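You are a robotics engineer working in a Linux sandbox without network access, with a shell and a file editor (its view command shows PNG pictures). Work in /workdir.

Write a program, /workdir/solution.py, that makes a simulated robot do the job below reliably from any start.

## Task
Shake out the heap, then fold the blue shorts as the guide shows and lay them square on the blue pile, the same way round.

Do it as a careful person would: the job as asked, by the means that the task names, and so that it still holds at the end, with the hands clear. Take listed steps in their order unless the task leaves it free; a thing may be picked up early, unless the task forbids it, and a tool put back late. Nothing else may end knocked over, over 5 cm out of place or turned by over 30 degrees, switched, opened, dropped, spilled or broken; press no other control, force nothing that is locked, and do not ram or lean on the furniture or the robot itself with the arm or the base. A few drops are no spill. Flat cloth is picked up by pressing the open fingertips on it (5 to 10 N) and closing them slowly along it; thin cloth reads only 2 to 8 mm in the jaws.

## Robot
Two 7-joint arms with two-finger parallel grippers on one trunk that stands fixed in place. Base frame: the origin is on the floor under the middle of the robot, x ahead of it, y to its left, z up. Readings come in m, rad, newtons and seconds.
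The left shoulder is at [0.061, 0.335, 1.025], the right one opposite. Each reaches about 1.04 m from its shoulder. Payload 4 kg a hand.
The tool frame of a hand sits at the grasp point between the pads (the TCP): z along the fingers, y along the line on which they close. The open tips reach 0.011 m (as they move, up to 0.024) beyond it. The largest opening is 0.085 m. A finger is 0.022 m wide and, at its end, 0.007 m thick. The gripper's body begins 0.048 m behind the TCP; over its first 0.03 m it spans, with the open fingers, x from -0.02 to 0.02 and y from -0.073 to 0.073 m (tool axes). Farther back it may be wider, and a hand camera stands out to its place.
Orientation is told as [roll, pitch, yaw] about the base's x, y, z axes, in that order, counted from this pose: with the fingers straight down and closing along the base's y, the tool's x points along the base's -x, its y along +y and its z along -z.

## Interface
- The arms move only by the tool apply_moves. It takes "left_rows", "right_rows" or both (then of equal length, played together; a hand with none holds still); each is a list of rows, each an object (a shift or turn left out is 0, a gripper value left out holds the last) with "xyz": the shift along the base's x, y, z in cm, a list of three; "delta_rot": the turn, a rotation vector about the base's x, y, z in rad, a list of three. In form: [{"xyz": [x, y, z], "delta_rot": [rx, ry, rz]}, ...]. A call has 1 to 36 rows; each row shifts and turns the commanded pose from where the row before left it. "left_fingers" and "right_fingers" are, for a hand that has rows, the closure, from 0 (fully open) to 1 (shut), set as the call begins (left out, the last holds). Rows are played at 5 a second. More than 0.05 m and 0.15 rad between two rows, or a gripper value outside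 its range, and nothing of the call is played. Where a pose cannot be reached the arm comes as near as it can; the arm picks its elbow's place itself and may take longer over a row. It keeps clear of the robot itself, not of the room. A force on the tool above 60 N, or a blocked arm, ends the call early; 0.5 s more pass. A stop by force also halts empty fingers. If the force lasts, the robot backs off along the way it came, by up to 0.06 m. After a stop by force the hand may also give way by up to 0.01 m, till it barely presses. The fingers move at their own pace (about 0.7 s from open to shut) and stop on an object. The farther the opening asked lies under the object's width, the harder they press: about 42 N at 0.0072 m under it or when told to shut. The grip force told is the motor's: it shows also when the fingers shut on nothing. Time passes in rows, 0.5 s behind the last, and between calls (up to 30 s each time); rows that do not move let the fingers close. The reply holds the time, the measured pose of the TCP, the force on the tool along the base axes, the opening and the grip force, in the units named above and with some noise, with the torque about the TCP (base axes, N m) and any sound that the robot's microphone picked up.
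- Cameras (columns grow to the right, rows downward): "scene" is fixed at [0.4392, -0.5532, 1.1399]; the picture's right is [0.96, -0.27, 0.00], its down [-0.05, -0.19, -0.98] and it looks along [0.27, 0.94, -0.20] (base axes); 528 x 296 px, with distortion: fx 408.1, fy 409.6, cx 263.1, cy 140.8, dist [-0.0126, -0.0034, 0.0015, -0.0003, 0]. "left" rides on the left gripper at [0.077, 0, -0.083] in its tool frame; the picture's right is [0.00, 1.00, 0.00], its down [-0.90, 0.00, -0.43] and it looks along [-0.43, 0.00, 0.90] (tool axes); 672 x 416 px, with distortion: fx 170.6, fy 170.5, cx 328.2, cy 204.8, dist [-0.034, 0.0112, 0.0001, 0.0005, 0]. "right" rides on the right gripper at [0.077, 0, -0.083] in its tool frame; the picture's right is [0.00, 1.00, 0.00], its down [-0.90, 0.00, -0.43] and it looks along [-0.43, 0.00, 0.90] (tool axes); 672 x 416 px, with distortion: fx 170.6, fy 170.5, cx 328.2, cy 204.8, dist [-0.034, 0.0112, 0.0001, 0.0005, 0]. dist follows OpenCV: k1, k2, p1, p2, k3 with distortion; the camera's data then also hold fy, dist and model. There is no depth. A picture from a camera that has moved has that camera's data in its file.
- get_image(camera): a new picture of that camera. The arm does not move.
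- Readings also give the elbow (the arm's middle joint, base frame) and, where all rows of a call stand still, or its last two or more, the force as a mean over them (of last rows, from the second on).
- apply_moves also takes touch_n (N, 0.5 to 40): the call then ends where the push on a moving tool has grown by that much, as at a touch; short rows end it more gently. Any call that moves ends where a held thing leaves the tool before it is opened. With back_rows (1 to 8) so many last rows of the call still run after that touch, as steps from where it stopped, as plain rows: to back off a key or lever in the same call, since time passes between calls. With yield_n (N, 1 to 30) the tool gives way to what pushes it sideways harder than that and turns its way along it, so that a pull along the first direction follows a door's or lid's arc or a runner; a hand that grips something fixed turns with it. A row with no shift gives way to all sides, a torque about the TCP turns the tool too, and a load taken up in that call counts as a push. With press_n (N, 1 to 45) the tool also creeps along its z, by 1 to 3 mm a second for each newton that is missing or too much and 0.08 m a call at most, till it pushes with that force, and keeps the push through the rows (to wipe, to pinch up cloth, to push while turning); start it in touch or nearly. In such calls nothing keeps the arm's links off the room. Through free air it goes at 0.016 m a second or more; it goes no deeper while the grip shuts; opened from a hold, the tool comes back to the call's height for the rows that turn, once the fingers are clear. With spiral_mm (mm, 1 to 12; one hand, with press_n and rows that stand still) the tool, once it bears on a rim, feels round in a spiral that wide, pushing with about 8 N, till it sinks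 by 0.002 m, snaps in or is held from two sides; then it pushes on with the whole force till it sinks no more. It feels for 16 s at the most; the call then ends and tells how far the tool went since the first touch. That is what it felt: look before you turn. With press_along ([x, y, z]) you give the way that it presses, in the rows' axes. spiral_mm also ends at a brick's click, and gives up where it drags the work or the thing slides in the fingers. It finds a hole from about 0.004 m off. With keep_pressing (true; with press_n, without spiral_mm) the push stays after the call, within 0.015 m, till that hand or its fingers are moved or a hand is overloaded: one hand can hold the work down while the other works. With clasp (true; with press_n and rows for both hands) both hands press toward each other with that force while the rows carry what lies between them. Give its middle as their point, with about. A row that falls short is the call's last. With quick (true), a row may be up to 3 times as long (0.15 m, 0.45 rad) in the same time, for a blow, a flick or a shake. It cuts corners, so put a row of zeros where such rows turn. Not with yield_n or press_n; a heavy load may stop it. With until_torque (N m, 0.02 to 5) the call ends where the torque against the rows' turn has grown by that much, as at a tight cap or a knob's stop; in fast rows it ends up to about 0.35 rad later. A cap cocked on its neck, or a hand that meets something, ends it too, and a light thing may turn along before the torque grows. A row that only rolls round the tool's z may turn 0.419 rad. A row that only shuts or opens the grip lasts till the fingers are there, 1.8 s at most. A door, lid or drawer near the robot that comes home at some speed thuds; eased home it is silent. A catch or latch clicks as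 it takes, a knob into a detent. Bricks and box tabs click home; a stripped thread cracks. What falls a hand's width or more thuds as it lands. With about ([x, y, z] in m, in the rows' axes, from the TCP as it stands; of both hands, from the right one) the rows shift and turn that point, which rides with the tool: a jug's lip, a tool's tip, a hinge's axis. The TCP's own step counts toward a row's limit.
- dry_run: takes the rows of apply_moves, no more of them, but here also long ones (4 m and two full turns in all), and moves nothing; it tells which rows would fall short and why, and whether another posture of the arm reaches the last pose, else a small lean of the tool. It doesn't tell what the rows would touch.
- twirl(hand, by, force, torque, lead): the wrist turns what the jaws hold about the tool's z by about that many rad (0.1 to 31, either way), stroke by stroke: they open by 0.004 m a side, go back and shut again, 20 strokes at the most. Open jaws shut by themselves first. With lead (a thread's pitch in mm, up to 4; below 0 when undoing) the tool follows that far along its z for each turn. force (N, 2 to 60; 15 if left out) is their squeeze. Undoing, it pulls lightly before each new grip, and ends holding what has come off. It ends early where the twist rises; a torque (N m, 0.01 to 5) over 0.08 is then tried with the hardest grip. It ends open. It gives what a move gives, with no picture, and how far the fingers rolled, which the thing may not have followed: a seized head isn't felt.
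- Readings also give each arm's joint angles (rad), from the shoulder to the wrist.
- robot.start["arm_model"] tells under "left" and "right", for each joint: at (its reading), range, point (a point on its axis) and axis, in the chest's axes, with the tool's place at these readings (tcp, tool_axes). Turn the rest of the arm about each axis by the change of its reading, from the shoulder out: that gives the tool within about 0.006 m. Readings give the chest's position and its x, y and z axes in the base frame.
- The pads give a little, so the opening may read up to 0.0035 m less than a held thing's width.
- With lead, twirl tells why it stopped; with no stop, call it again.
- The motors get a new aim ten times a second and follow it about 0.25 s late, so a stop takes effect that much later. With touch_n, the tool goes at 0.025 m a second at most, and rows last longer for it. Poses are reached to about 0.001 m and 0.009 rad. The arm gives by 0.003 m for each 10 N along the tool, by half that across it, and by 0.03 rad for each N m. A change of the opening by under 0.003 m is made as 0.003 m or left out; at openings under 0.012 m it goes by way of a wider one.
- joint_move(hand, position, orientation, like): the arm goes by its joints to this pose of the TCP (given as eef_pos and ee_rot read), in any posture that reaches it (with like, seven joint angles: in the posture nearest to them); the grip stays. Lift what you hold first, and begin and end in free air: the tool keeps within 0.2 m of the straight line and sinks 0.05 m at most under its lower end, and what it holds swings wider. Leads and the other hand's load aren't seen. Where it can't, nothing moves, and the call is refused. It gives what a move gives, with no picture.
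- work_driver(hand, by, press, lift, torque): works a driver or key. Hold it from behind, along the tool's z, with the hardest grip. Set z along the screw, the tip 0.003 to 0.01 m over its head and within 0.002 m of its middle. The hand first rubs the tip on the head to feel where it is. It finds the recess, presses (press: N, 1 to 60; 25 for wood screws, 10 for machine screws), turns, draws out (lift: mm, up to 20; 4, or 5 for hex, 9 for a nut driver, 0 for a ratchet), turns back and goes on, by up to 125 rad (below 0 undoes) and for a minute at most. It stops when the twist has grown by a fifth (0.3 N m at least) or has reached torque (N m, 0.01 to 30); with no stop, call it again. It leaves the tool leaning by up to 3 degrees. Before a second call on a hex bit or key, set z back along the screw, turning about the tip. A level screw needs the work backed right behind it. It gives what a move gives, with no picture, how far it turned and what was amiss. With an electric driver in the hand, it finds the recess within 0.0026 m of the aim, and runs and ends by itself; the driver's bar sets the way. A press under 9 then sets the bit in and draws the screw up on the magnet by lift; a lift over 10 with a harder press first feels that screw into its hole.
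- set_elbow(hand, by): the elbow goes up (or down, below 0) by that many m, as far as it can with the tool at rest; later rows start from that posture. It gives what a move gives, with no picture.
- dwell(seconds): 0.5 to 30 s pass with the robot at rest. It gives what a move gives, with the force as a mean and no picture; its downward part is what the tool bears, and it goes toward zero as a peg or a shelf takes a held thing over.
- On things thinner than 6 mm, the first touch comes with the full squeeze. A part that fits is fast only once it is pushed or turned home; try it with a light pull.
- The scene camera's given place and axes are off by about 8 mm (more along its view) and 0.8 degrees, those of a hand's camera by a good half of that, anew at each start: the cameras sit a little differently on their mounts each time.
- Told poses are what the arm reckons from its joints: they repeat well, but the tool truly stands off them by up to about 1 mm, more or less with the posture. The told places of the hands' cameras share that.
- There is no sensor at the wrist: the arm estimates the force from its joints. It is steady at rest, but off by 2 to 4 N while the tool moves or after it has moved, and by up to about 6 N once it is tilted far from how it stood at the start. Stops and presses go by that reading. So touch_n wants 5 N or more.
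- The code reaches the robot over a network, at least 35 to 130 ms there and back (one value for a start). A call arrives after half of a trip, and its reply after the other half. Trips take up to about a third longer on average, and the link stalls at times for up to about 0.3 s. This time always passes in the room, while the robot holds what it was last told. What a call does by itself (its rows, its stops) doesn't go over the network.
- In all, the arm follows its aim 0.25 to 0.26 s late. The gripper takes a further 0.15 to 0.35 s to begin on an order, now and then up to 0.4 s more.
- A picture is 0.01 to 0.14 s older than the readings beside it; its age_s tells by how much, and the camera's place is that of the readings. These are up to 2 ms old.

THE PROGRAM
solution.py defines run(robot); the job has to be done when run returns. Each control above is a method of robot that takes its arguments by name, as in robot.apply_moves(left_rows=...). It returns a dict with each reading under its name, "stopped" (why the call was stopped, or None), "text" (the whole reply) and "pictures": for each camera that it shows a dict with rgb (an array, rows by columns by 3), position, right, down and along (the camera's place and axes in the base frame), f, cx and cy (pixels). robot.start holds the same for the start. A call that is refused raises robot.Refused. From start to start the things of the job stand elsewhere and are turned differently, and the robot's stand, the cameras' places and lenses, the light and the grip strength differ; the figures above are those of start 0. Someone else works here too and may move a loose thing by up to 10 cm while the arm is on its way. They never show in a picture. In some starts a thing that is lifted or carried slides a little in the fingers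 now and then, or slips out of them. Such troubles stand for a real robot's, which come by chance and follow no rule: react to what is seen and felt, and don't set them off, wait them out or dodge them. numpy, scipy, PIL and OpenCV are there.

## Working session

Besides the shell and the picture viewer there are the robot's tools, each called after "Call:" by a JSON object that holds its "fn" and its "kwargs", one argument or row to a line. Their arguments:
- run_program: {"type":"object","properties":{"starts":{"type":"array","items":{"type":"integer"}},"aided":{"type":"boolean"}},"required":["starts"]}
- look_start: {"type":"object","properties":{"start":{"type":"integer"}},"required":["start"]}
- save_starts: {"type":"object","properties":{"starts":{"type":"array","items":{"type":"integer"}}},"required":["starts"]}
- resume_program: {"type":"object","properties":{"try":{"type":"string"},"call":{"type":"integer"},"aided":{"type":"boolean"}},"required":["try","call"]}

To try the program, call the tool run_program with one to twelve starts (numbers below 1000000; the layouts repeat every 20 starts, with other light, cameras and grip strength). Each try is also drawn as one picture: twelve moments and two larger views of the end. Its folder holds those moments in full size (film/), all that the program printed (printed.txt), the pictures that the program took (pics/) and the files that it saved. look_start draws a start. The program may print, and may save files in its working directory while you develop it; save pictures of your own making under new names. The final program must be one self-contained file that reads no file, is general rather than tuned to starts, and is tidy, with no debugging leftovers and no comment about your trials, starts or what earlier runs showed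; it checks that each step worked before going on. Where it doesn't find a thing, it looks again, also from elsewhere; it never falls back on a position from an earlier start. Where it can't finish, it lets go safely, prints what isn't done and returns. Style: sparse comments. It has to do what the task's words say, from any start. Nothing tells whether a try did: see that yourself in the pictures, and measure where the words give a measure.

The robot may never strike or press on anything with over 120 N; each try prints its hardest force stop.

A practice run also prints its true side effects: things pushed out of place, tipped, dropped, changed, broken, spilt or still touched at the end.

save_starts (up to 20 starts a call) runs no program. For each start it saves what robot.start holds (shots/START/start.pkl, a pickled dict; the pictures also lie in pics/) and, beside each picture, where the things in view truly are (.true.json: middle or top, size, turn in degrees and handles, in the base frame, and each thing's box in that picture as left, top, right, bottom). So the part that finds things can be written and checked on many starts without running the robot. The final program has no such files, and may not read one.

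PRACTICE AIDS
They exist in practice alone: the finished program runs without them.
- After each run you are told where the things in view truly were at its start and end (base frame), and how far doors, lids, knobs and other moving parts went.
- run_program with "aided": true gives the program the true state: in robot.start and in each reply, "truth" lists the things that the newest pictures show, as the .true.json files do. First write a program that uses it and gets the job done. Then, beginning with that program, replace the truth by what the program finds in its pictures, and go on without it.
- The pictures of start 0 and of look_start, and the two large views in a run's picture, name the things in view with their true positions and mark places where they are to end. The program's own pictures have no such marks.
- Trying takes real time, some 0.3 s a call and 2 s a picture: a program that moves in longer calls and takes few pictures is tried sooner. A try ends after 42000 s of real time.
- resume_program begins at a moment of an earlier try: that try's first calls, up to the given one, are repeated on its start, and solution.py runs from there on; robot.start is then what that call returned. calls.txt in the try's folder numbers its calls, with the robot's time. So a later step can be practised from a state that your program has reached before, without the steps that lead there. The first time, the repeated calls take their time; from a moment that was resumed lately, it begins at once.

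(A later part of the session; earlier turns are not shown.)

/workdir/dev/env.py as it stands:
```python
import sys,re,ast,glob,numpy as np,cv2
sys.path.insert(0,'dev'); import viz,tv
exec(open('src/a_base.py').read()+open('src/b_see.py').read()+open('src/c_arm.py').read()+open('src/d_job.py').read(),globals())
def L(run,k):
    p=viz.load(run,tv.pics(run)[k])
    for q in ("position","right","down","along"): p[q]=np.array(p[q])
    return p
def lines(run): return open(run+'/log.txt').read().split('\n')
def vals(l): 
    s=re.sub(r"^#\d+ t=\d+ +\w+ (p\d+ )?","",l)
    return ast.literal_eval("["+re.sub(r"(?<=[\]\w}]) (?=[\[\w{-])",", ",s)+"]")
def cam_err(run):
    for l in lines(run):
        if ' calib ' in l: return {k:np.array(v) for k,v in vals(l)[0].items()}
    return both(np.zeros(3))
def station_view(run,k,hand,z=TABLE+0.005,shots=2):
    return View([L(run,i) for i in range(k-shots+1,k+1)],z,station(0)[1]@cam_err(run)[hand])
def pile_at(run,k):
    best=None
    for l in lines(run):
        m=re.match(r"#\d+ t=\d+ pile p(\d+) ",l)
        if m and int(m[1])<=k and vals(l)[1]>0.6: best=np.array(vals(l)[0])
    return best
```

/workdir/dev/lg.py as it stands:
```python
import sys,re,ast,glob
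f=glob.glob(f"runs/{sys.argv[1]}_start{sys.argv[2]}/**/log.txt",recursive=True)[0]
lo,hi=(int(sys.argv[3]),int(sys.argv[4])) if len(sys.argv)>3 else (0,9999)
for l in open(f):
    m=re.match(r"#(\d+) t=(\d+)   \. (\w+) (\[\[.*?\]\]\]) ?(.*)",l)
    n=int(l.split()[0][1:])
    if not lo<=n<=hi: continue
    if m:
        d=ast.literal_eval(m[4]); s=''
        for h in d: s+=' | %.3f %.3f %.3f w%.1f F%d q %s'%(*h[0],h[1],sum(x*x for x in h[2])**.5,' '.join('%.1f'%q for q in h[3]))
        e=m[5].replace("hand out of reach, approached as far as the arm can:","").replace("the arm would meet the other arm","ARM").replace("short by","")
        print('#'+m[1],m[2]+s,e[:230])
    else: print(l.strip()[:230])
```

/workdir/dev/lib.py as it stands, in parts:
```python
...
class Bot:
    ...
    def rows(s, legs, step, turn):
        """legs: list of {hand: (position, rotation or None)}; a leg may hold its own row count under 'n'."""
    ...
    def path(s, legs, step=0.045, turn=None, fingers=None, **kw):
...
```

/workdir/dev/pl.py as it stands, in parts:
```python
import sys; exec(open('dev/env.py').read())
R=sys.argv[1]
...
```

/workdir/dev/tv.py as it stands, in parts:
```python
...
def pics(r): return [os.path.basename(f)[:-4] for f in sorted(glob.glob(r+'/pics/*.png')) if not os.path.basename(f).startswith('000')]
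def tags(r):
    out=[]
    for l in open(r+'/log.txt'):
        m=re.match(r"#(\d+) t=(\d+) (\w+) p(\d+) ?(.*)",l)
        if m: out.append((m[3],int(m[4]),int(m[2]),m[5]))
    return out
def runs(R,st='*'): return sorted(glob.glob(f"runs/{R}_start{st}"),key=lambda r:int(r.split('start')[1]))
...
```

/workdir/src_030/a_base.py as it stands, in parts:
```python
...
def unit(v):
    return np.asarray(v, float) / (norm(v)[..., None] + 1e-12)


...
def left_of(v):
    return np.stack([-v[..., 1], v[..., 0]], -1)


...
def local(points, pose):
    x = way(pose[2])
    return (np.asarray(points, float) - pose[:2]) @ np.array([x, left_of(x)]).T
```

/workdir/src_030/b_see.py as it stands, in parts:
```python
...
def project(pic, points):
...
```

View /workdir/v/b.png

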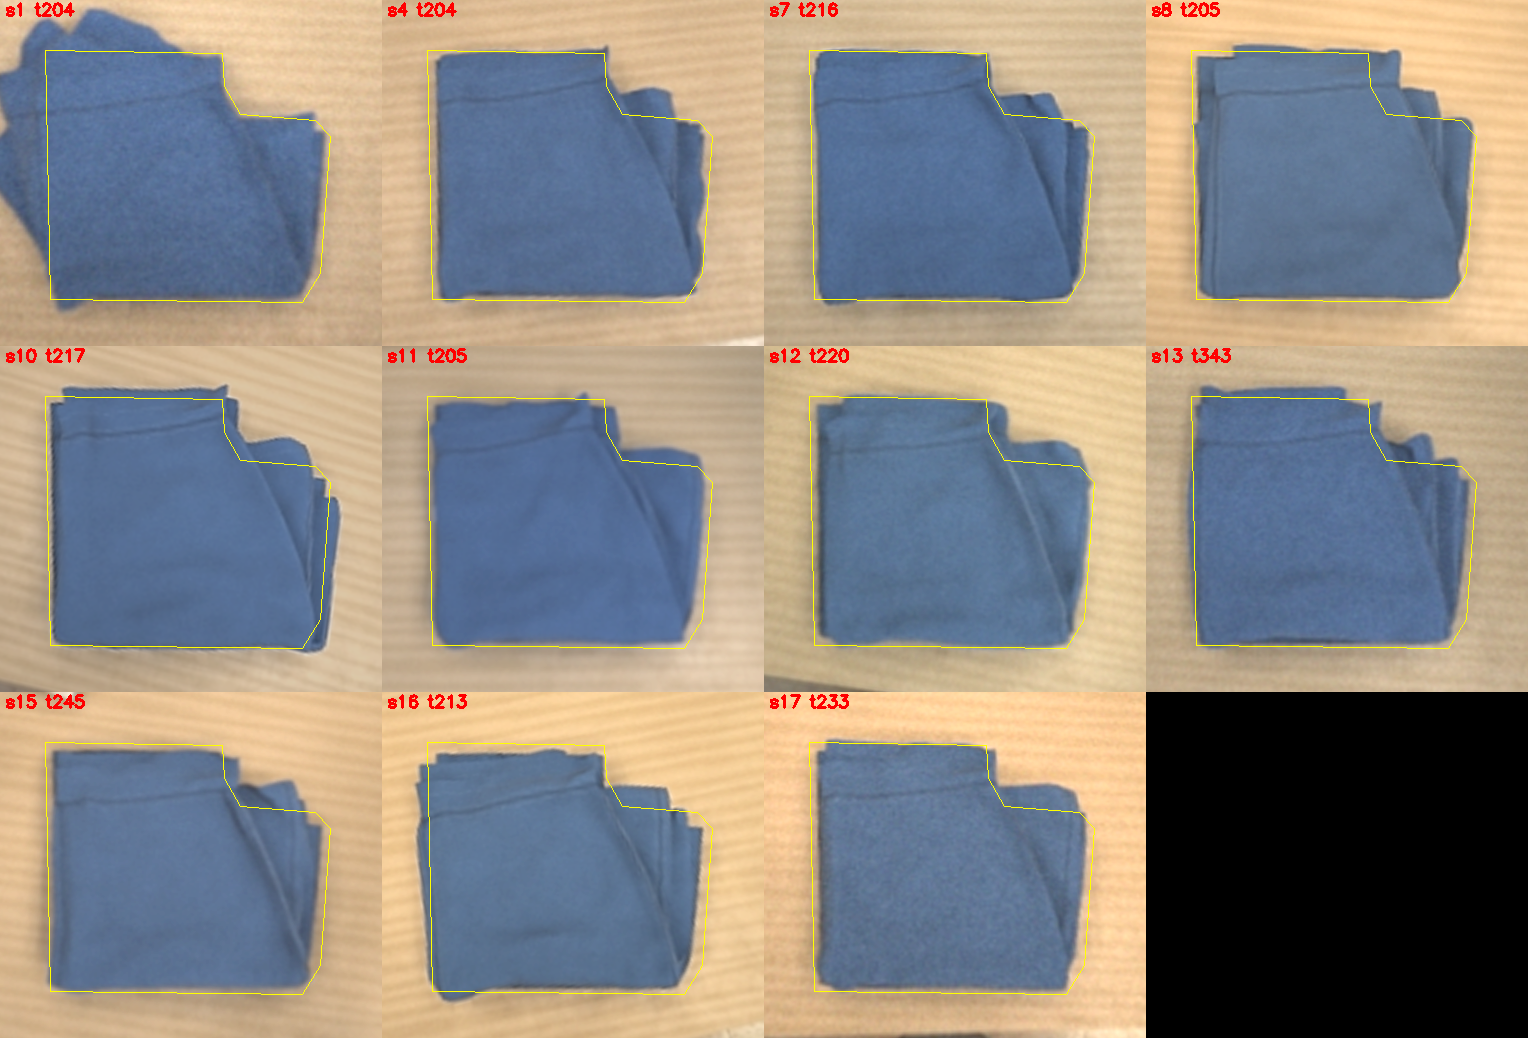

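```bash
cd /workdir && cat > dev/sv.py <<'E'
"""sv.py RUN k starts: side views rectified on a vertical plane through the pile's centre"""
import sys; exec(open('dev/env.py').read())
R=sys.argv[1]; ks=[int(k) for k in sys.argv[2].split(',')]; rows=[]
for r in tv.runs(R):
    s=r.split('start')[1]
    if len(sys.argv)>3 and s not in sys.argv[3].split(','): continue
    T=[t for t in tv.tags(r) if t[0]=='side']
    for k in ks:
        if not T[k:][:1]: continue
        pile=pile_at(r,T[k][1]); row=[]
        for n in (T[k][1]-1,T[k][1]):
            p=L(r,n); g=unit(pile[:2]-p['position'][:2])
            Z,A=np.meshgrid(np.arange(0.83,0.715,-0.0007),np.arange(0.25,-0.25,-0.0007),indexing='ij')
            u,v=viz.project(p,np.dstack([pile[:2]+A[...,None]*left_of(g),Z]))
            im=cv2.remap(p['rgb'][:,:,::-1].copy(),u.astype(np.float32),v.astype(np.float32),cv2.INTER_CUBIC)
            im=cv2.convertScaleAbs(im,alpha=150/np.median(im.max(2)))
            for z in (0.8,0.78): im[int((0.83-z)/0.0007),::6]=(0,0,255)
            cv2.putText(im,f"s{s} t{T[k][2]} {tv.pics(r)[n][4:]}",(5,15),0,0.55,(0,0,255),2); row.append(im)
        rows.append(np.hstack(row))
cv2.imwrite('v/b.png',np.vstack(rows))
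E
python3 dev/sv.py 030 1 4,7,8,11,12,13,17
```

```text
(no output)
```

View /workdir/v/b.png

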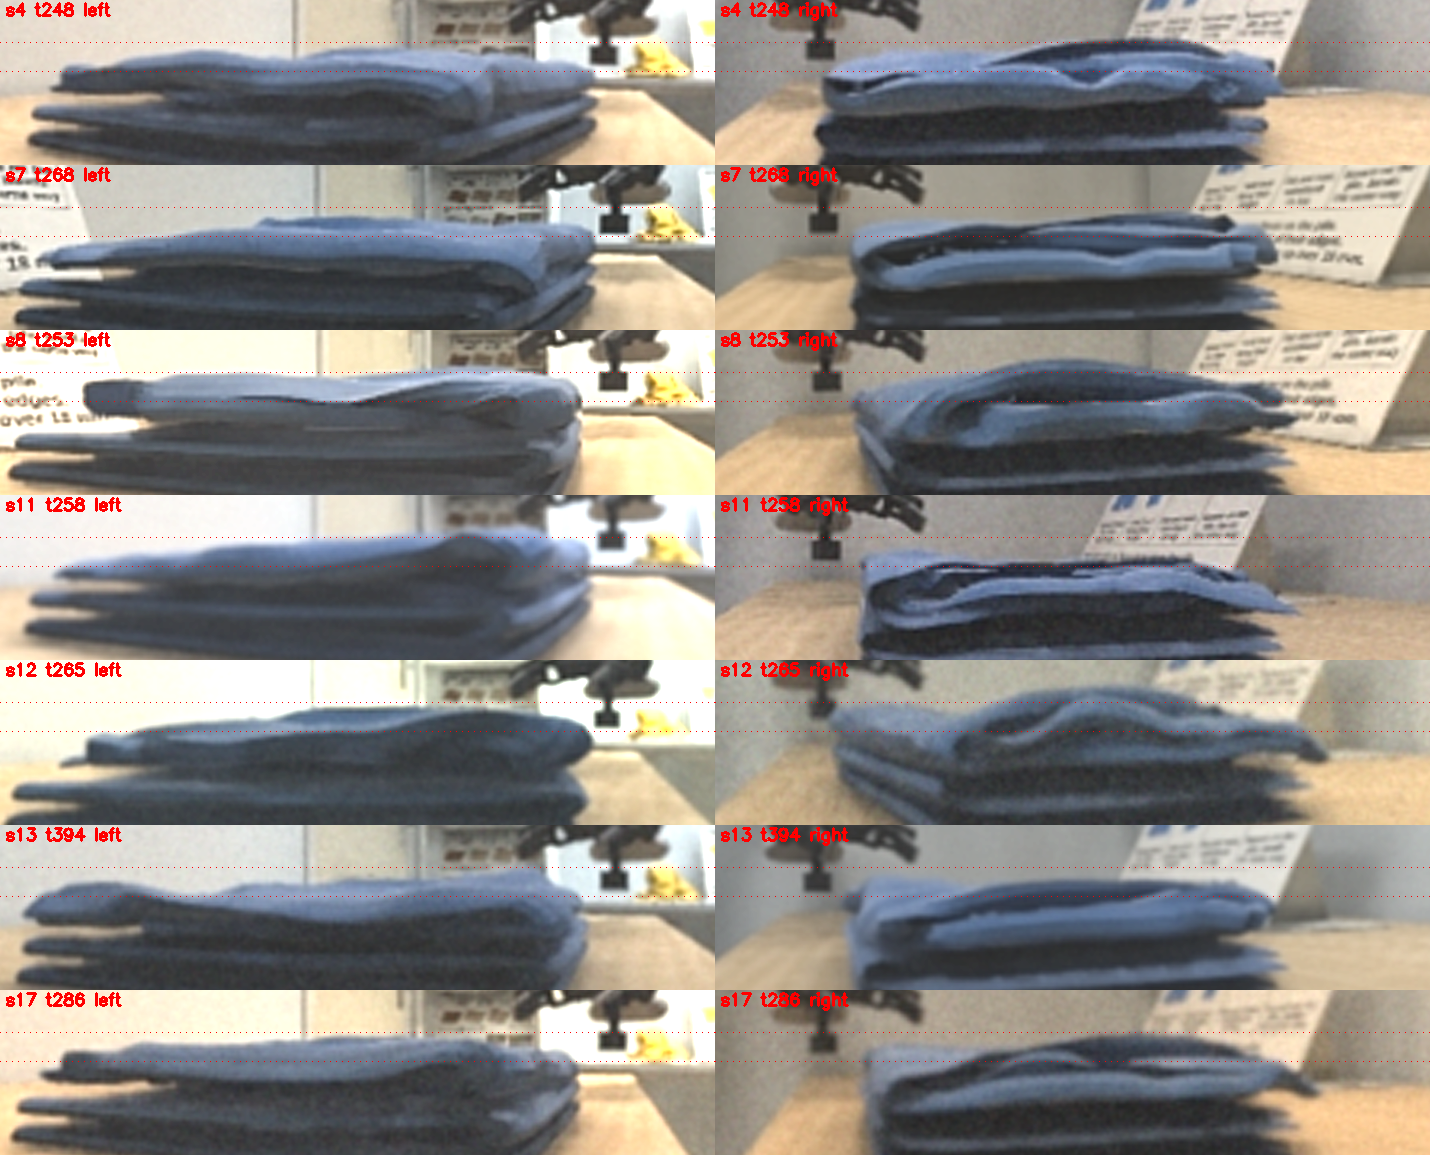

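```bash
cd /workdir && n=$(grep "STEP fold_onto_pile" runs/030_start1/log.txt | head -1 | sed 's/#\([0-9]*\).*/\1/'); python3 dev/lg.py 030 1 $((n-3)) $((n+18)) | cut -c1-230; for s in 1 4 7 8 10 11 12 13 14 15 16 17; do echo -n "s$s "; grep -E " (gap) " runs/030_start$s/log.txt | sed 's/.* gap p[0-9]* \[\[[^]]*\], \([0-9.]*\)\].*/\1/' | tr '\n' ' '; grep -E " hang2 " runs/030_start$s/log.txt | head -1| cut -d' ' -f5- | tr '\n' ' '; grep -E " fold2 " runs/030_start$s/log.txt | head -1| sed 's/.*\]\]\] //; s/.*None //' ; done; python3 dev/tv.py 030 '1:fold2,14:fold2,16:fold2,15:fold2,1:hang2,14:hang1:0,1:laid2,14:fold1:0' - 0.002
```

```text
#79 177 | 0.540 -0.001 1.160 w85.3 F3 q 0.6 0.6 -0.3 0.7 0.3 1.7 -0.7 | 0.540 -0.419 1.160 w85.3 F1 q -0.9 0.5 -1.3 1.1 0.5 1.6 -0.2 
#80 t=177 pile p17 [0.642, -0.029, -0.031] 0.967
#80 t=177     true [[[0.639, -0.03, 0.759], -91.0], [[0.628, -0.035, 0.743], -92.0]]
#82 t=177 survey p19 0.111
#82 t=177     true [[0.523, -0.706, 0.739], [0.575, -0.738, 0.749], [0.758, -0.302, 0.76], [0.751, -0.322, 0.743]] [0.608, -0.201, 0.739] 0.47 0.769
#82 t=177 STEP fold_onto_pile
#82 t=177 fold2 p19 [0.594, -0.213, 4.142] [[0.613, -0.193, 4.087], [[0.458, -0.412], [0.673, -0.567]]] [[-0.027, 0.005], -0.054, 1.0, [0.002, 0.268], [1, -1, -2, 1, 1, None], 0.003, 87]
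#82 t=177     true [[0.523, -0.706, 0.739], [0.575, -0.738, 0.749], [0.758, -0.302, 0.76], [0.751, -0.322, 0.743]] [0.608, -0.201, 0.739] 0.47 0.769
#83 180 | 0.478 -0.426 0.763 w75.2 F2 q 1.1 1.3 -0.1 0.6 0.7 0.7 -0.9 | 0.646 -0.548 0.759 w75.5 F4 q -0.7 1.2 -0.8 1.1 0.8 1.1 -0.7 
#84 181 | 0.479 -0.427 0.757 w76.7 F7 q 1.1 1.4 -0.1 0.6 0.7 0.7 -0.9 | 0.646 -0.548 0.755 w76.0 F6 q -0.7 1.2 -0.8 1.1 0.8 1.1 -0.7 
#85 182 | 0.479 -0.428 0.756 w77.2 F9 q 1.2 1.4 -0.1 0.6 0.7 0.7 -0.9 | 0.647 -0.548 0.754 w76.5 F9 q -0.7 1.2 -0.8 1.1 0.8 1.1 -0.7 
#86 186 | 0.481 -0.430 0.765 w8.5 F12 q 1.2 1.3 -0.1 0.6 0.7 0.7 -0.9 | 0.650 -0.546 0.764 w14.0 F10 q -0.7 1.2 -0.8 1.1 0.8 1.1 -0.7 
#87 190 | 0.734 0.087 1.083 w7.5 F4 q 0.2 0.8 -0.8 0.7 0.8 1.4 1.0 | 0.729 -0.124 1.092 w10.0 F4 q 0.3 0.7 -0.1 0.7 0.1 1.3 -2.0 
#88 t=190 hang2 p20 0.21 [7.5, 10.0]
#88 t=190     true [[0.713, 0.067, 0.769], [0.675, -0.15, 0.903], [0.807, -0.061, 0.849], [0.719, 0.108, 0.785]] [0.765, 0.117, 0.837] 0.13 1.096
#89 196 | 0.517 0.093 0.796 w7.5 F5 q 0.6 1.0 -0.3 2.4 2.4 1.3 -1.5 | 0.510 -0.120 0.797 w10.0 F1 q 1.6 1.3 1.0 2.3 -0.1 -0.5 -2.8 
#90 t=196 laid2 p21 0.003
#90 t=196     true [[0.823, 0.07, 0.748], [0.698, -0.156, 0.774], [0.763, -0.061, 0.792], [0.815, 0.119, 0.769]] [0.766, 0.125, 0.784] 0.36 0.806
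#91 197 | 0.516 0.094 0.796 w27.2 F3 q 0.6 1.0 -0.3 2.4 2.4 1.3 -1.5 | 0.510 -0.121 0.795 w28.0 F2 q 1.6 1.3 1.0 2.4 -0.1 -0.5 -2.8 
#92 201 | 0.581 0.088 0.964 w27.5 F2 q 0.0 0.8 -0.9 1.2 0.7 1.3 0.7 | 0.574 -0.120 0.965 w28.0 F2 q 0.6 0.6 0.3 1.3 -0.2 1.2 -1.9 
#92 t=201 STEP smooth
#93 204 | 0.540 0.002 1.160 w85.3 F2 q 0.8 0.6 0.3 0.7 -0.0 1.7 -0.6 | 0.539 -0.420 1.161 w84.8 F1 q -0.9 0.5 -1.1 1.2 0.5 1.6 -0.2 
#96 t=204 placed p24 [0.043, 0.025, 0.073, -0.005, 0.005, -0.01, -0.009, -0.002] 0.989
#96 t=204     true [[0.823, 0.07, 0.748], [0.698, -0.156, 0.774], [0.764, -0.061, 0.791], [0.815, 0.119, 0.769]] [0.766, 0.125, 0.784] 0.36 0.801
#96 t=204 STEP take_off_pile
#97 206 | 0.541 0.001 1.160 w85.3 F1 q 0.8 0.6 0.3 0.7 -0.1 1.7 -0.6 | 0.540 -0.420 1.159 w84.8 F1 q -0.8 0.5 -1.1 1.2 0.5 1.6 -0.2 
#98 208 | 0.541 0.449 1.160 w85.3 F2 q 0.0 0.3 0.4 1.2 -0.2 1.5 0.4 | 0.540 -0.420 1.159 w84.8 F2 q -0.8 0.5 -1.1 1.2 0.5 1.6 -0.2 
#99 211 | 0.540 0.448 1.161 w85.3 F1 q 0.0 0.3 0.4 1.2 -0.2 1.5 0.4 | 0.741 -0.012 0.803 w50.0 F3 q 0.3 1.3 -0.7 0.6 0.8 1.3 -0.8 
#100 212 | 0.540 0.448 1.161 w85.3 F1 q 0.0 0.3 0.4 1.2 -0.2 1.5 0.4 | 0.741 -0.012 0.797 w50.0 F4 q 0.3 1.3 -0.7 0.6 0.8 1.3 -0.8 
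s1 0.076 0.034 0.0 0.21 [7.5, 10.0] [[-0.027, 0.005], -0.054, 1.0, [0.002, 0.268], [1, -1, -2, 1, 1, None], 0.003, 87]
s4 0.078 0.032 0.0 0.214 [9.2, 9.7] [[-0.009, 0.003], -0.054, 1.0, [-0.003, 0.267], [1, 0, -2, 1, 0, None], 0.009, 79]
s7 0.068 0.036 0.0 0.212 [7.1, 7.6] [[-0.022, 0.003], -0.058, 1.0, [-0.002, 0.266], [0, -1, -1, 1, 0, None], 0.005, 87]
s8 0.056 0.004 0.208 [9.6, 7.0] [[-0.031, 0.002], -0.057, 1.0, [0.006, 0.27], [-8, 1, 4, -2, -1, None], 0.006, 84]
s10 0.068 0.032 0.0 0.217 [10.8, 7.9] [[-0.017, -0.002], -0.069, 1.0, [-0.003, 0.27], [6, 1, 1, 3, 6, None], 0.012, 86]
s11 0.06 0.008 0.206 [8.8, 6.6] [[-0.028, 0.006], -0.077, 1.0, [0.006, 0.268], [0, 0, 2, -1, 0, None], 0.007, 86]
s12 0.081 0.03 0.0 0.199 [8.8, 6.8] [[-0.023, 0.001], -0.069, 1.0, [0.008, 0.263], [3, -1, -1, 0, 1, None], 0.006, 86]
s13 0.092 0.052 0.004 0.212 [8.0, 8.0] [[-0.01, 0.006], -0.07, 1.0, [0.0, 0.268], [-1, 0, 1, 0, -3, None], 0.005, 81]
s14 0.067 0.028 0.0 0.08 [[0.024, -0.006], -0.005, 0.5, [0.027, 0.319], [52, -13, 52, -8, -11, None], 0.052, 86]
s15 0.074 0.029 0.0 0.199 [6.7, 8.0] [[-0.026, -0.012], -0.023, 0.988, [0.008, 0.263], [-1, 0, 0, 1, -1, None], 0.014, 84]
s16 0.054 0.02 0.003 0.203 [6.4, 6.1] [[-0.032, 0.002], -0.046, 1.0, [0.006, 0.265], [-4, 1, 2, 0, -3, None], 0.01, 84]
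s17 0.08 0.032 0.002 0.205 [6.9, 6.9] [[-0.025, 0.001], -0.048, 1.0, [0.002, 0.263], [0, 0, 0, 0, -1, None], 0.005, 86]
```

View /workdir/v/b.png

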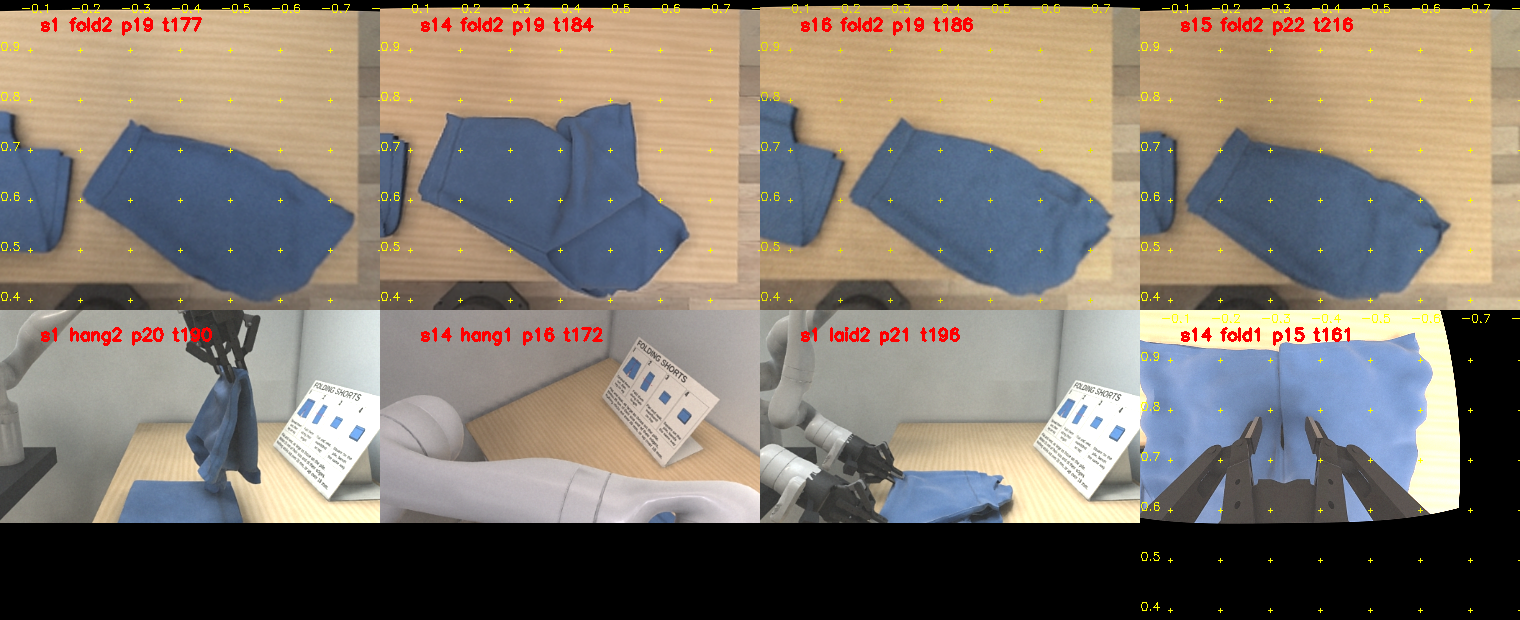

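```bash
cd /workdir && cat dev/f1.py | head -30; python3 dev/f1.py 030 | cut -c1-220; python3 - <<'E'
exec(open('dev/env.py').read())
for r in tv.runs('030'):
    ls=lines(r)
    for i,l in enumerate(ls):
        if re.match(r"#\d+ t=\d+ fold2 p",l):
            v=vals(l)
            if v[1] is None: continue
            pose=np.array(v[1][0]); t=ast.literal_eval(re.search(r"true (\[\[.*?\]\])",ls[i+1])[1])
            print(r[-7:], np.round(local(np.array(t)[:,:2],pose)*1000).astype(int).tolist(), [x[2] for x in t]); break
E
```

```text
import sys,re,glob,ast
sys.path.insert(0,'dev'); import tv
for r in tv.runs(sys.argv[1]):
    L=open(r+'/log.txt').read().split('\n'); print('==',r,L[0][7:])
    on=False
    for i,l in enumerate(L):
        if 'STEP fold_legs' in l:
            on=True; w=[x for x in L[:i] if ' waist p' in x][-1]; print('  ',w.split('True')[1][:200]); out=[]; continue
        if on and (' STEP ' in l or i==len(L)-1 or ' survey ' in l): on=False; print('    ',' '.join(out)); 
        if on:
            m=re.match(r"#(\d+) t=(\d+)   \. (\w+) (\[\[.*?\]\]\]) ?(.*)",l)
            if m:
                d=ast.literal_eval(m[4]); out.append('#%s[%.1f z%d|%.1f z%d F%d]%s'%(m[1],d[0][1],1000*d[0][0][2]-700,d[1][1],1000*d[1][0][2]-700,d[1][2][2],m[5][:90]))
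            elif 'TROUBLE' in l: out.append(l)
== runs/030_start1 1 {'bite': 0.056, 'force': 9}
    [[0.445, 0.053], [0.447, -0.033]] [[0.435, 0.302], [0.453, -0.271]]
     #56[84.8 z461|84.8 z460 F0] #57[84.8 z461|84.8 z61 F1] #58[84.8 z461|84.8 z52 F2] #59[84.8 z461|85.5 z51 F7] #60[84.8 z461|35.5 z62 F12] #61[84.8 z461|34.8 z101 F0]['stopped in row 3 (right hand): the held thing lef
== runs/030_start4 4 {'bite': 0.056, 'force': 0}
    [[0.446, 0.054], [0.459, -0.042]] [[0.435, 0.299], [0.461, -0.279]]
     #56[85.1 z462|84.7 z460 F0] #57[85.1 z462|84.7 z62 F0] #58[85.1 z462|85.1 z51 F2] #59[85.1 z462|85.6 z50 F7] #60[85.1 z462|34.1 z62 F13] #61[85.1 z462|36.1 z101 F-2]['stopped in row 3 (right hand): the held thing le
== runs/030_start7 7 {'bite': 0.056, 'force': 9}
    [[0.438, 0.053], [0.448, -0.02]] [[0.435, 0.31], [0.452, -0.256]]
     #55[84.9 z461|85.1 z61 F1] #56[84.9 z461|85.1 z52 F2] #57[84.9 z461|85.6 z51 F7] #58[84.9 z461|38.0 z62 F11] #59[84.9 z461|37.3 z101 F0]['stopped in row 3 (right hand): the held thing left the tool; the commanded po
== runs/030_start8 8 {'bite': 0.056, 'force': 0}
    [[0.427, 0.031], [0.432, -0.033]] [[0.442, 0.274], [0.443, -0.266]]
     #56[84.7 z462|84.7 z459 F0] #57[84.7 z462|84.7 z62 F0] #58[84.7 z462|84.7 z52 F2] #59[84.7 z462|85.1 z51 F6] #60[84.7 z462|39.2 z61 F11] #61[84.7 z462|37.7 z101 F0]['stopped in row 3 (right hand): the held thing lef
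== runs/030_start10 10 {'bite': 0.056, 'force': 0}
    [[0.437, 0.05], [0.458, -0.025]] [[0.429, 0.303], [0.475, -0.27]]
     #55[84.8 z461|84.8 z62 F1] #56[84.8 z461|84.8 z53 F1] #57[84.8 z461|85.6 z51 F7] #58[84.8 z461|34.8 z62 F10] #59[84.8 z461|33.6 z103 F0]['stopped in row 3 (right hand): the held thing left the tool; the commanded po
== runs/030_start11 11 {'bite': 0.056, 'force': 9}
    [[0.44, 0.042], [0.447, -0.028]] [[0.432, 0.271], [0.459, -0.259]]
     #56[85.1 z461|85.1 z459 F-3] #57[85.1 z461|85.1 z63 F-2] #58[85.1 z461|85.1 z50 F3] #59[85.1 z461|85.8 z50 F6] #60[85.1 z461|37.4 z60 F11] #61[85.1 z461|36.7 z98 F0]['stopped in row 3 (right hand): the held thing le
== runs/030_start12 12 {'bite': 0.056, 'force': 0}
    [[0.443, 0.064], [0.453, -0.027]] [[0.436, 0.287], [0.468, -0.259]]
     #65[84.8 z462|85.2 z62 F1] #66[84.8 z462|85.2 z55 F1] #67[84.8 z462|85.2 z51 F7] #68[84.8 z462|34.3 z63 F9] #69[84.8 z462|33.7 z101 F0]['stopped in row 3 (right hand): the held thing left the tool; the commanded pos
== runs/030_start13 13 {'bite': 0.056, 'force': 9}
    [[0.438, 0.054], [0.448, -0.06]] [[0.44, 0.298], [0.446, -0.294]]
     #108[85.3 z461|85.3 z460 F-2] #109[85.3 z461|85.3 z62 F-2] #110[85.3 z461|85.3 z51 F2] #111[85.3 z461|85.5 z51 F8] #112[85.3 z462|34.5 z61 F12] #113[85.3 z461|36.5 z99 F-3]['stopped in row 4 (right hand): the held t
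== runs/030_start14 14 {'bite': 0.056, 'force': 0}
    [[0.448, 0.041], [0.46, -0.035]] [[0.458, 0.294], [0.466, -0.259]]
     #56[85.1 z460|85.1 z460 F0] #57[85.1 z461|85.1 z62 F0] #58[85.1 z461|85.1 z52 F2] #59[85.1 z461|85.8 z51 F8] #60[85.1 z461|38.7 z62 F11] #61[85.1 z461|41.6 z103 F0]['stopped in row 3 (right hand): the held thing lef
    [[0.441, 0.053], [0.452, -0.04]] [[0.454, 0.301], [0.473, -0.286]]
     #177[84.8 z462|85.1 z460 F-2] #178[84.8 z461|85.1 z62 F0]
== runs/030_start15 15 {'bite': 0.056, 'force': 9}
    [[0.428, 0.052], [0.439, -0.039]] [[0.441, 0.279], [0.443, -0.278]]
     #69[85.3 z460|85.3 z460 F0] #70[85.3 z461|85.3 z61 F2] #71[85.3 z460|85.3 z55 F2] #72[85.3 z460|85.3 z51 F4] #73[85.3 z461|34.4 z62 F10] #74[85.3 z460|34.0 z102 F1]['stopped in row 3 (right hand): the held thing lef
== runs/030_start16 16 {'bite': 0.056, 'force': 0}
    [[0.425, 0.031], [0.437, -0.028]] [[0.435, 0.253], [0.439, -0.261]]
     #55[84.7 z462|85.3 z62 F3] #56[84.7 z462|85.3 z55 F2] #57[84.7 z462|85.3 z51 F6] #58[84.7 z462|41.5 z61 F10] #59[84.7 z462|44.4 z103 F0]['stopped in row 3 (right hand): the held thing left the tool; the commanded po
== runs/030_start17 17 {'bite': 0.056, 'force': 9}
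    [[0.443, 0.037], [0.448, -0.046]] [[0.45, 0.288], [0.448, -0.291]]
     #68[85.1 z461|84.8 z461 F-1] #69[85.1 z461|84.8 z62 F-2] #70[85.1 z461|85.1 z51 F3] #71[85.1 z461|85.5 z51 F8] #72[85.1 z461|34.0 z62 F12] #73[85.1 z461|36.0 z100 F-2]['stopped in row 3 (right hand): the held thing 
_start1 [[469, 227], [464, 288], [3, 181], [24, 187]] [0.739, 0.749, 0.76, 0.743]
_start4 [[478, 232], [448, 292], [-1, 181], [29, 186]] [0.737, 0.753, 0.747, 0.741]
_start7 [[474, 248], [456, 289], [8, 181], [44, 166]] [0.737, 0.753, 0.754, 0.736]
_start8 [[478, 254], [464, 278], [1, 187], [21, 177]] [0.737, 0.757, 0.751, 0.738]
start10 [[482, 260], [438, 287], [-9, 169], [23, 183]] [0.744, 0.756, 0.744, 0.744]
start11 [[473, 272], [447, 279], [1, 168], [63, 145]] [0.742, 0.769, 0.753, 0.738]
start12 [[478, 269], [456, 275], [3, 175], [23, 183]] [0.744, 0.76, 0.766, 0.748]
start13 [[472, 238], [464, 277], [8, 189], [23, 175]] [0.737, 0.75, 0.768, 0.753]
start15 [[446, 197], [456, 262], [22, 190], [17, 180]] [0.737, 0.752, 0.778, 0.741]
start16 [[478, 237], [462, 275], [13, 186], [14, 161]] [0.738, 0.758, 0.766, 0.736]
start17 [[479, 255], [465, 286], [7, 180], [27, 173]] [0.737, 0.753, 0.756, 0.736]
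```

```bash
cd /workdir && cat > dev/f1.py <<'E'
import sys,re,glob,ast
sys.path.insert(0,'dev'); import tv
for r in tv.runs(sys.argv[1]):
    L=open(r+'/log.txt').read().split('\n'); on=False
    for i,l in enumerate(L):
        if ' fold1 p' in l: on=True; out=[]; continue
        if on and (' STEP ' in l or i==len(L)-1 or ' survey ' in l): on=False; print(r.split('start')[1],' '.join(out))
        if on:
            m=re.match(r"#(\d+) t=(\d+)   \. (\w+) (\[\[.*?\]\]\]) ?(.*)",l)
            if m:
                d=ast.literal_eval(m[4])
                if d[0][1]<25: out.append('#%s[%.1f|%.1f F%s]%s'%(m[1],d[0][1],d[1][1],[int(f) for f in d[1][2]],m[5][:90]))
            elif 'TROUBLE' in l: out.append(l)
            elif ' hang1 p' in l: out.append('H'+str([c[2] for c in ast.literal_eval(re.search(r"true (\[\[.*?\]\])",L[i+1])[1])]))
E
python3 dev/f1.py 030 | cut -c1-220; grep -A1 -E " (hang1|survey) " runs/030_start14/log.txt | sed -n 7,12p;  grep -A1 -E " (hang1) " runs/030_start{8,4,15}/log.txt | grep true
```

```text
1 #73[7.5|4.0 F[-2, -1, 8]] #74[4.5|4.0 F[-1, 2, -1]] H[0.866, 0.853, 0.931, 0.919] #76[4.5|4.0 F[3, 1, 2]]
4 #73[7.7|5.9 F[-2, 1, 11]] #74[7.7|4.4 F[1, 4, 0]] H[0.873, 0.854, 0.936, 0.92] #76[7.3|4.4 F[1, 3, 0]]
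7 #71[4.4|4.4 F[-2, 0, 10]] #72[3.9|3.9 F[-2, 2, -5]] H[0.867, 0.846, 0.938, 0.925] #74[3.7|3.9 F[2, 1, 0]]
8 #67[8.5|4.1 F[1, -1, 9]] #68[4.8|4.1 F[1, 0, -3]] H[0.876, 0.873, 0.933, 0.932] #70[4.8|4.1 F[3, 1, 0]]
10 #71[6.0|3.6 F[-1, 2, 9]] #72[4.3|3.6 F[1, 3, -4]] H[0.891, 0.878, 0.953, 0.929] #74[4.3|3.6 F[3, 3, 0]]
11 #67[7.3|3.5 F[-1, 3, 8]] #68[3.8|3.5 F[0, 1, -5]] H[0.868, 0.857, 0.942, 0.919] #70[3.5|3.5 F[2, 0, -1]]
12 #81[4.4|10.0 F[1, 1, 9]] #82[4.1|4.1 F[3, 1, -5]] H[0.868, 0.869, 0.937, 0.931] #84[3.6|4.1 F[4, 3, 0]]
13 #126[7.5|5.5 F[-2, -1, 10]] #127[7.5|3.5 F[2, 0, -8]] H[0.86, 0.862, 0.936, 0.932] #129[6.7|3.5 F[1, -1, -2]]
14 #73[8.0|9.9 F[0, -3, 9]] #74[7.0|3.2 F[-1, 0, 3]] H[0.893, 0.736, 0.955, 0.936] #76[3.5|3.2 F[2, 2, 0]]
15 #86[8.0|5.7 F[0, 1, 9]] #87[4.0|3.6 F[0, 5, -5]] H[0.863, 0.87, 0.929, 0.935] #89[4.0|3.6 F[4, 6, 0]]
16 #72[6.4|4.3 F[-3, 0, 9]] #73[6.4|4.3 F[0, 2, -1]] H[0.867, 0.869, 0.928, 0.939] #75[4.3|4.1 F[2, 2, 2]]
17 #85[7.3|4.0 F[0, 2, 9]] #86[4.0|3.6 F[3, 2, -7]] H[0.856, 0.851, 0.929, 0.933] #88[3.6|3.6 F[4, 2, -2]]
#75 t=172 hang1 p16
#75 t=172     true [[0.846, -0.534, 0.893], [0.806, -0.43, 0.736], [0.595, -0.107, 0.955], [0.614, -0.159, 0.936]] [0.617, -0.134, 1.103] 0.13 1.13
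--
#82 t=184 survey p19 0.127
#82 t=184     true [[0.533, -0.649, 0.752], [0.787, -0.532, 0.755], [0.767, -0.176, 0.749], [0.748, -0.235, 0.743]] [0.619, -0.122, 0.737] 0.54 0.787
--
runs/030_start8/log.txt-#69 t=165     true [[0.79, -0.56, 0.876], [0.844, -0.531, 0.873], [0.646, -0.117, 0.933], [0.613, -0.138, 0.932]] [0.633, -0.151, 1.115] 0.13 1.13
runs/030_start4/log.txt-#75 t=167     true [[0.77, -0.584, 0.873], [0.842, -0.539, 0.854], [0.647, -0.124, 0.936], [0.61, -0.163, 0.92]] [0.624, -0.132, 1.105] 0.15 1.12
runs/030_start15/log.txt-#88 t=203     true [[0.76, -0.572, 0.863], [0.81, -0.531, 0.87], [0.665, -0.124, 0.929], [0.601, -0.142, 0.935]] [0.622, -0.119, 1.098] 0.15 1.119
```

```bash
cd /workdir && for s in 8 12; do grep -E " (hang2|laid2|calib|fold2) p|STEP smooth" runs/030_start$s/log.txt | cut -c1-200; grep " pile p" runs/030_start$s/log.txt | tail -1; done; n=$(grep "STEP smooth" runs/030_start12/log.txt | head -1 | sed 's/#\([0-9]*\).*/\1/'); python3 dev/lg.py 030 12 $((n-9)) $((n)) | cut -c1-200;  sed -n "$((n-7)),$((n+1))p" runs/030_start12/calls.txt; python3 dev/sv.py 030 0,1 8,12,10,15,16
```

```text
#14 t=36 calib p4 {'left': [-0.002, -0.004, -0.0], 'right': [-0.001, -0.002, -0.0]}
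#76 t=177 fold2 p18 [0.595, -0.147, 4.142] [[0.614, -0.122, 4.084], [[0.461, -0.343], [0.675, -0.498]]] [[-0.031, 0.002], -0.057, 1.0, [0.006, 0.27], [-8, 1, 4, -2, -1, None], 0.006, 84]
#82 t=191 hang2 p19 0.208 [9.6, 7.0]
#84 t=197 laid2 p20 0.002
#86 t=202 STEP smooth
#74 t=177 pile p16 [0.672, 0.033, 0.019] 0.967
#14 t=35 calib p4 {'left': [0.005, 0.002, 0.001], 'right': [-0.002, -0.001, -0.0]}
#90 t=194 fold2 p23 [0.594, -0.142, 4.142] [[0.607, -0.123, 4.073], [[0.453, -0.342], [0.658, -0.495]]] [[-0.023, 0.001], -0.069, 1.0, [0.008, 0.263], [3, -1, -1, 0, 1, None], 0.006, 86]
#96 t=206 hang2 p24 0.199 [8.8, 6.8]
#98 t=211 laid2 p25 0.003
#100 t=217 STEP smooth
#88 t=194 pile p21 [0.65, 0.044, 0.147] 0.946
#91 196 | 0.475 -0.359 0.762 w75.1 F2 q 1.0 1.3 -0.3 0.6 0.5 1.0 -0.6 | 0.631 -0.474 0.759 w75.1 F1 q -0.6 1.1 -0.8 1.3 0.8 1.1 -0.9 
#92 198 | 0.474 -0.358 0.757 w75.7 F6 q 1.0 1.3 -0.3 0.6 0.5 1.0 -0.6 | 0.631 -0.474 0.754 w76.0 F8 q -0.6 1.1 -0.8 1.3 0.8 1.1 -0.9 
#93 199 | 0.475 -0.358 0.756 w76.0 F8 q 1.0 1.3 -0.3 0.6 0.5 1.0 -0.6 | 0.631 -0.474 0.754 w76.0 F10 q -0.6 1.1 -0.8 1.3 0.8 1.1 -0.9 
#94 202 | 0.477 -0.359 0.765 w9.5 F11 q 1.0 1.3 -0.3 0.6 0.5 1.0 -0.6 | 0.633 -0.475 0.765 w8.8 F11 q -0.6 1.1 -0.8 1.3 0.8 1.1 -0.9 
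#95 206 | 0.724 0.167 1.090 w8.8 F3 q 0.1 0.8 -0.5 0.7 0.5 1.4 1.0 | 0.750 -0.028 1.089 w6.8 F3 q 0.2 0.8 -0.7 0.7 0.7 1.3 -2.1 
#96 t=206 hang2 p24 0.199 [8.8, 6.8]
#96 t=206     true [[0.783, -0.058, 0.878], [0.748, -0.063, 0.91], [0.867, 0.043, 0.869], [0.817, 0.03, 0.854]] [0.843, 0.188, 0.85] 0.13 1.098
#97 211 | 0.505 0.136 0.796 w8.3 F4 q 0.8 1.0 -0.1 2.4 2.2 1.2 -1.7 | 0.534 -0.063 0.797 w6.8 F6 q 1.6 1.3 1.1 2.3 0.1 -0.7 -3.0 
#98 t=211 laid2 p25 0.003
#98 t=211     true [[0.747, -0.073, 0.779], [0.714, -0.081, 0.769], [0.775, 0.024, 0.799], [0.773, 0.012, 0.781]] [0.77, 0.18, 0.767] 0.3 0.807
#99 212 | 0.503 0.137 0.795 w28.4 F5 q 0.8 1.0 -0.1 2.4 2.2 1.2 -1.7 | 0.533 -0.064 0.795 w28.1 F3 q 1.6 1.3 1.1 2.3 0.1 -0.7 -3.0 
#100 217 | 0.570 0.142 0.964 w28.4 F0 q 0.0 0.6 -0.6 1.4 0.4 1.2 0.7 | 0.598 -0.052 0.965 w28.1 F1 q 0.5 0.7 0.0 1.1 0.0 1.2 -1.9 
#100 t=217 STEP smooth
93 198.7 s apply_moves
94 201.9 s apply_moves
95 205.5 s apply_moves
96 205.6 s get_image
97 211.2 s apply_moves
98 211.2 s get_image
99 212.4 s apply_moves
100 216.9 s apply_moves
101 219.8 s apply_moves
```

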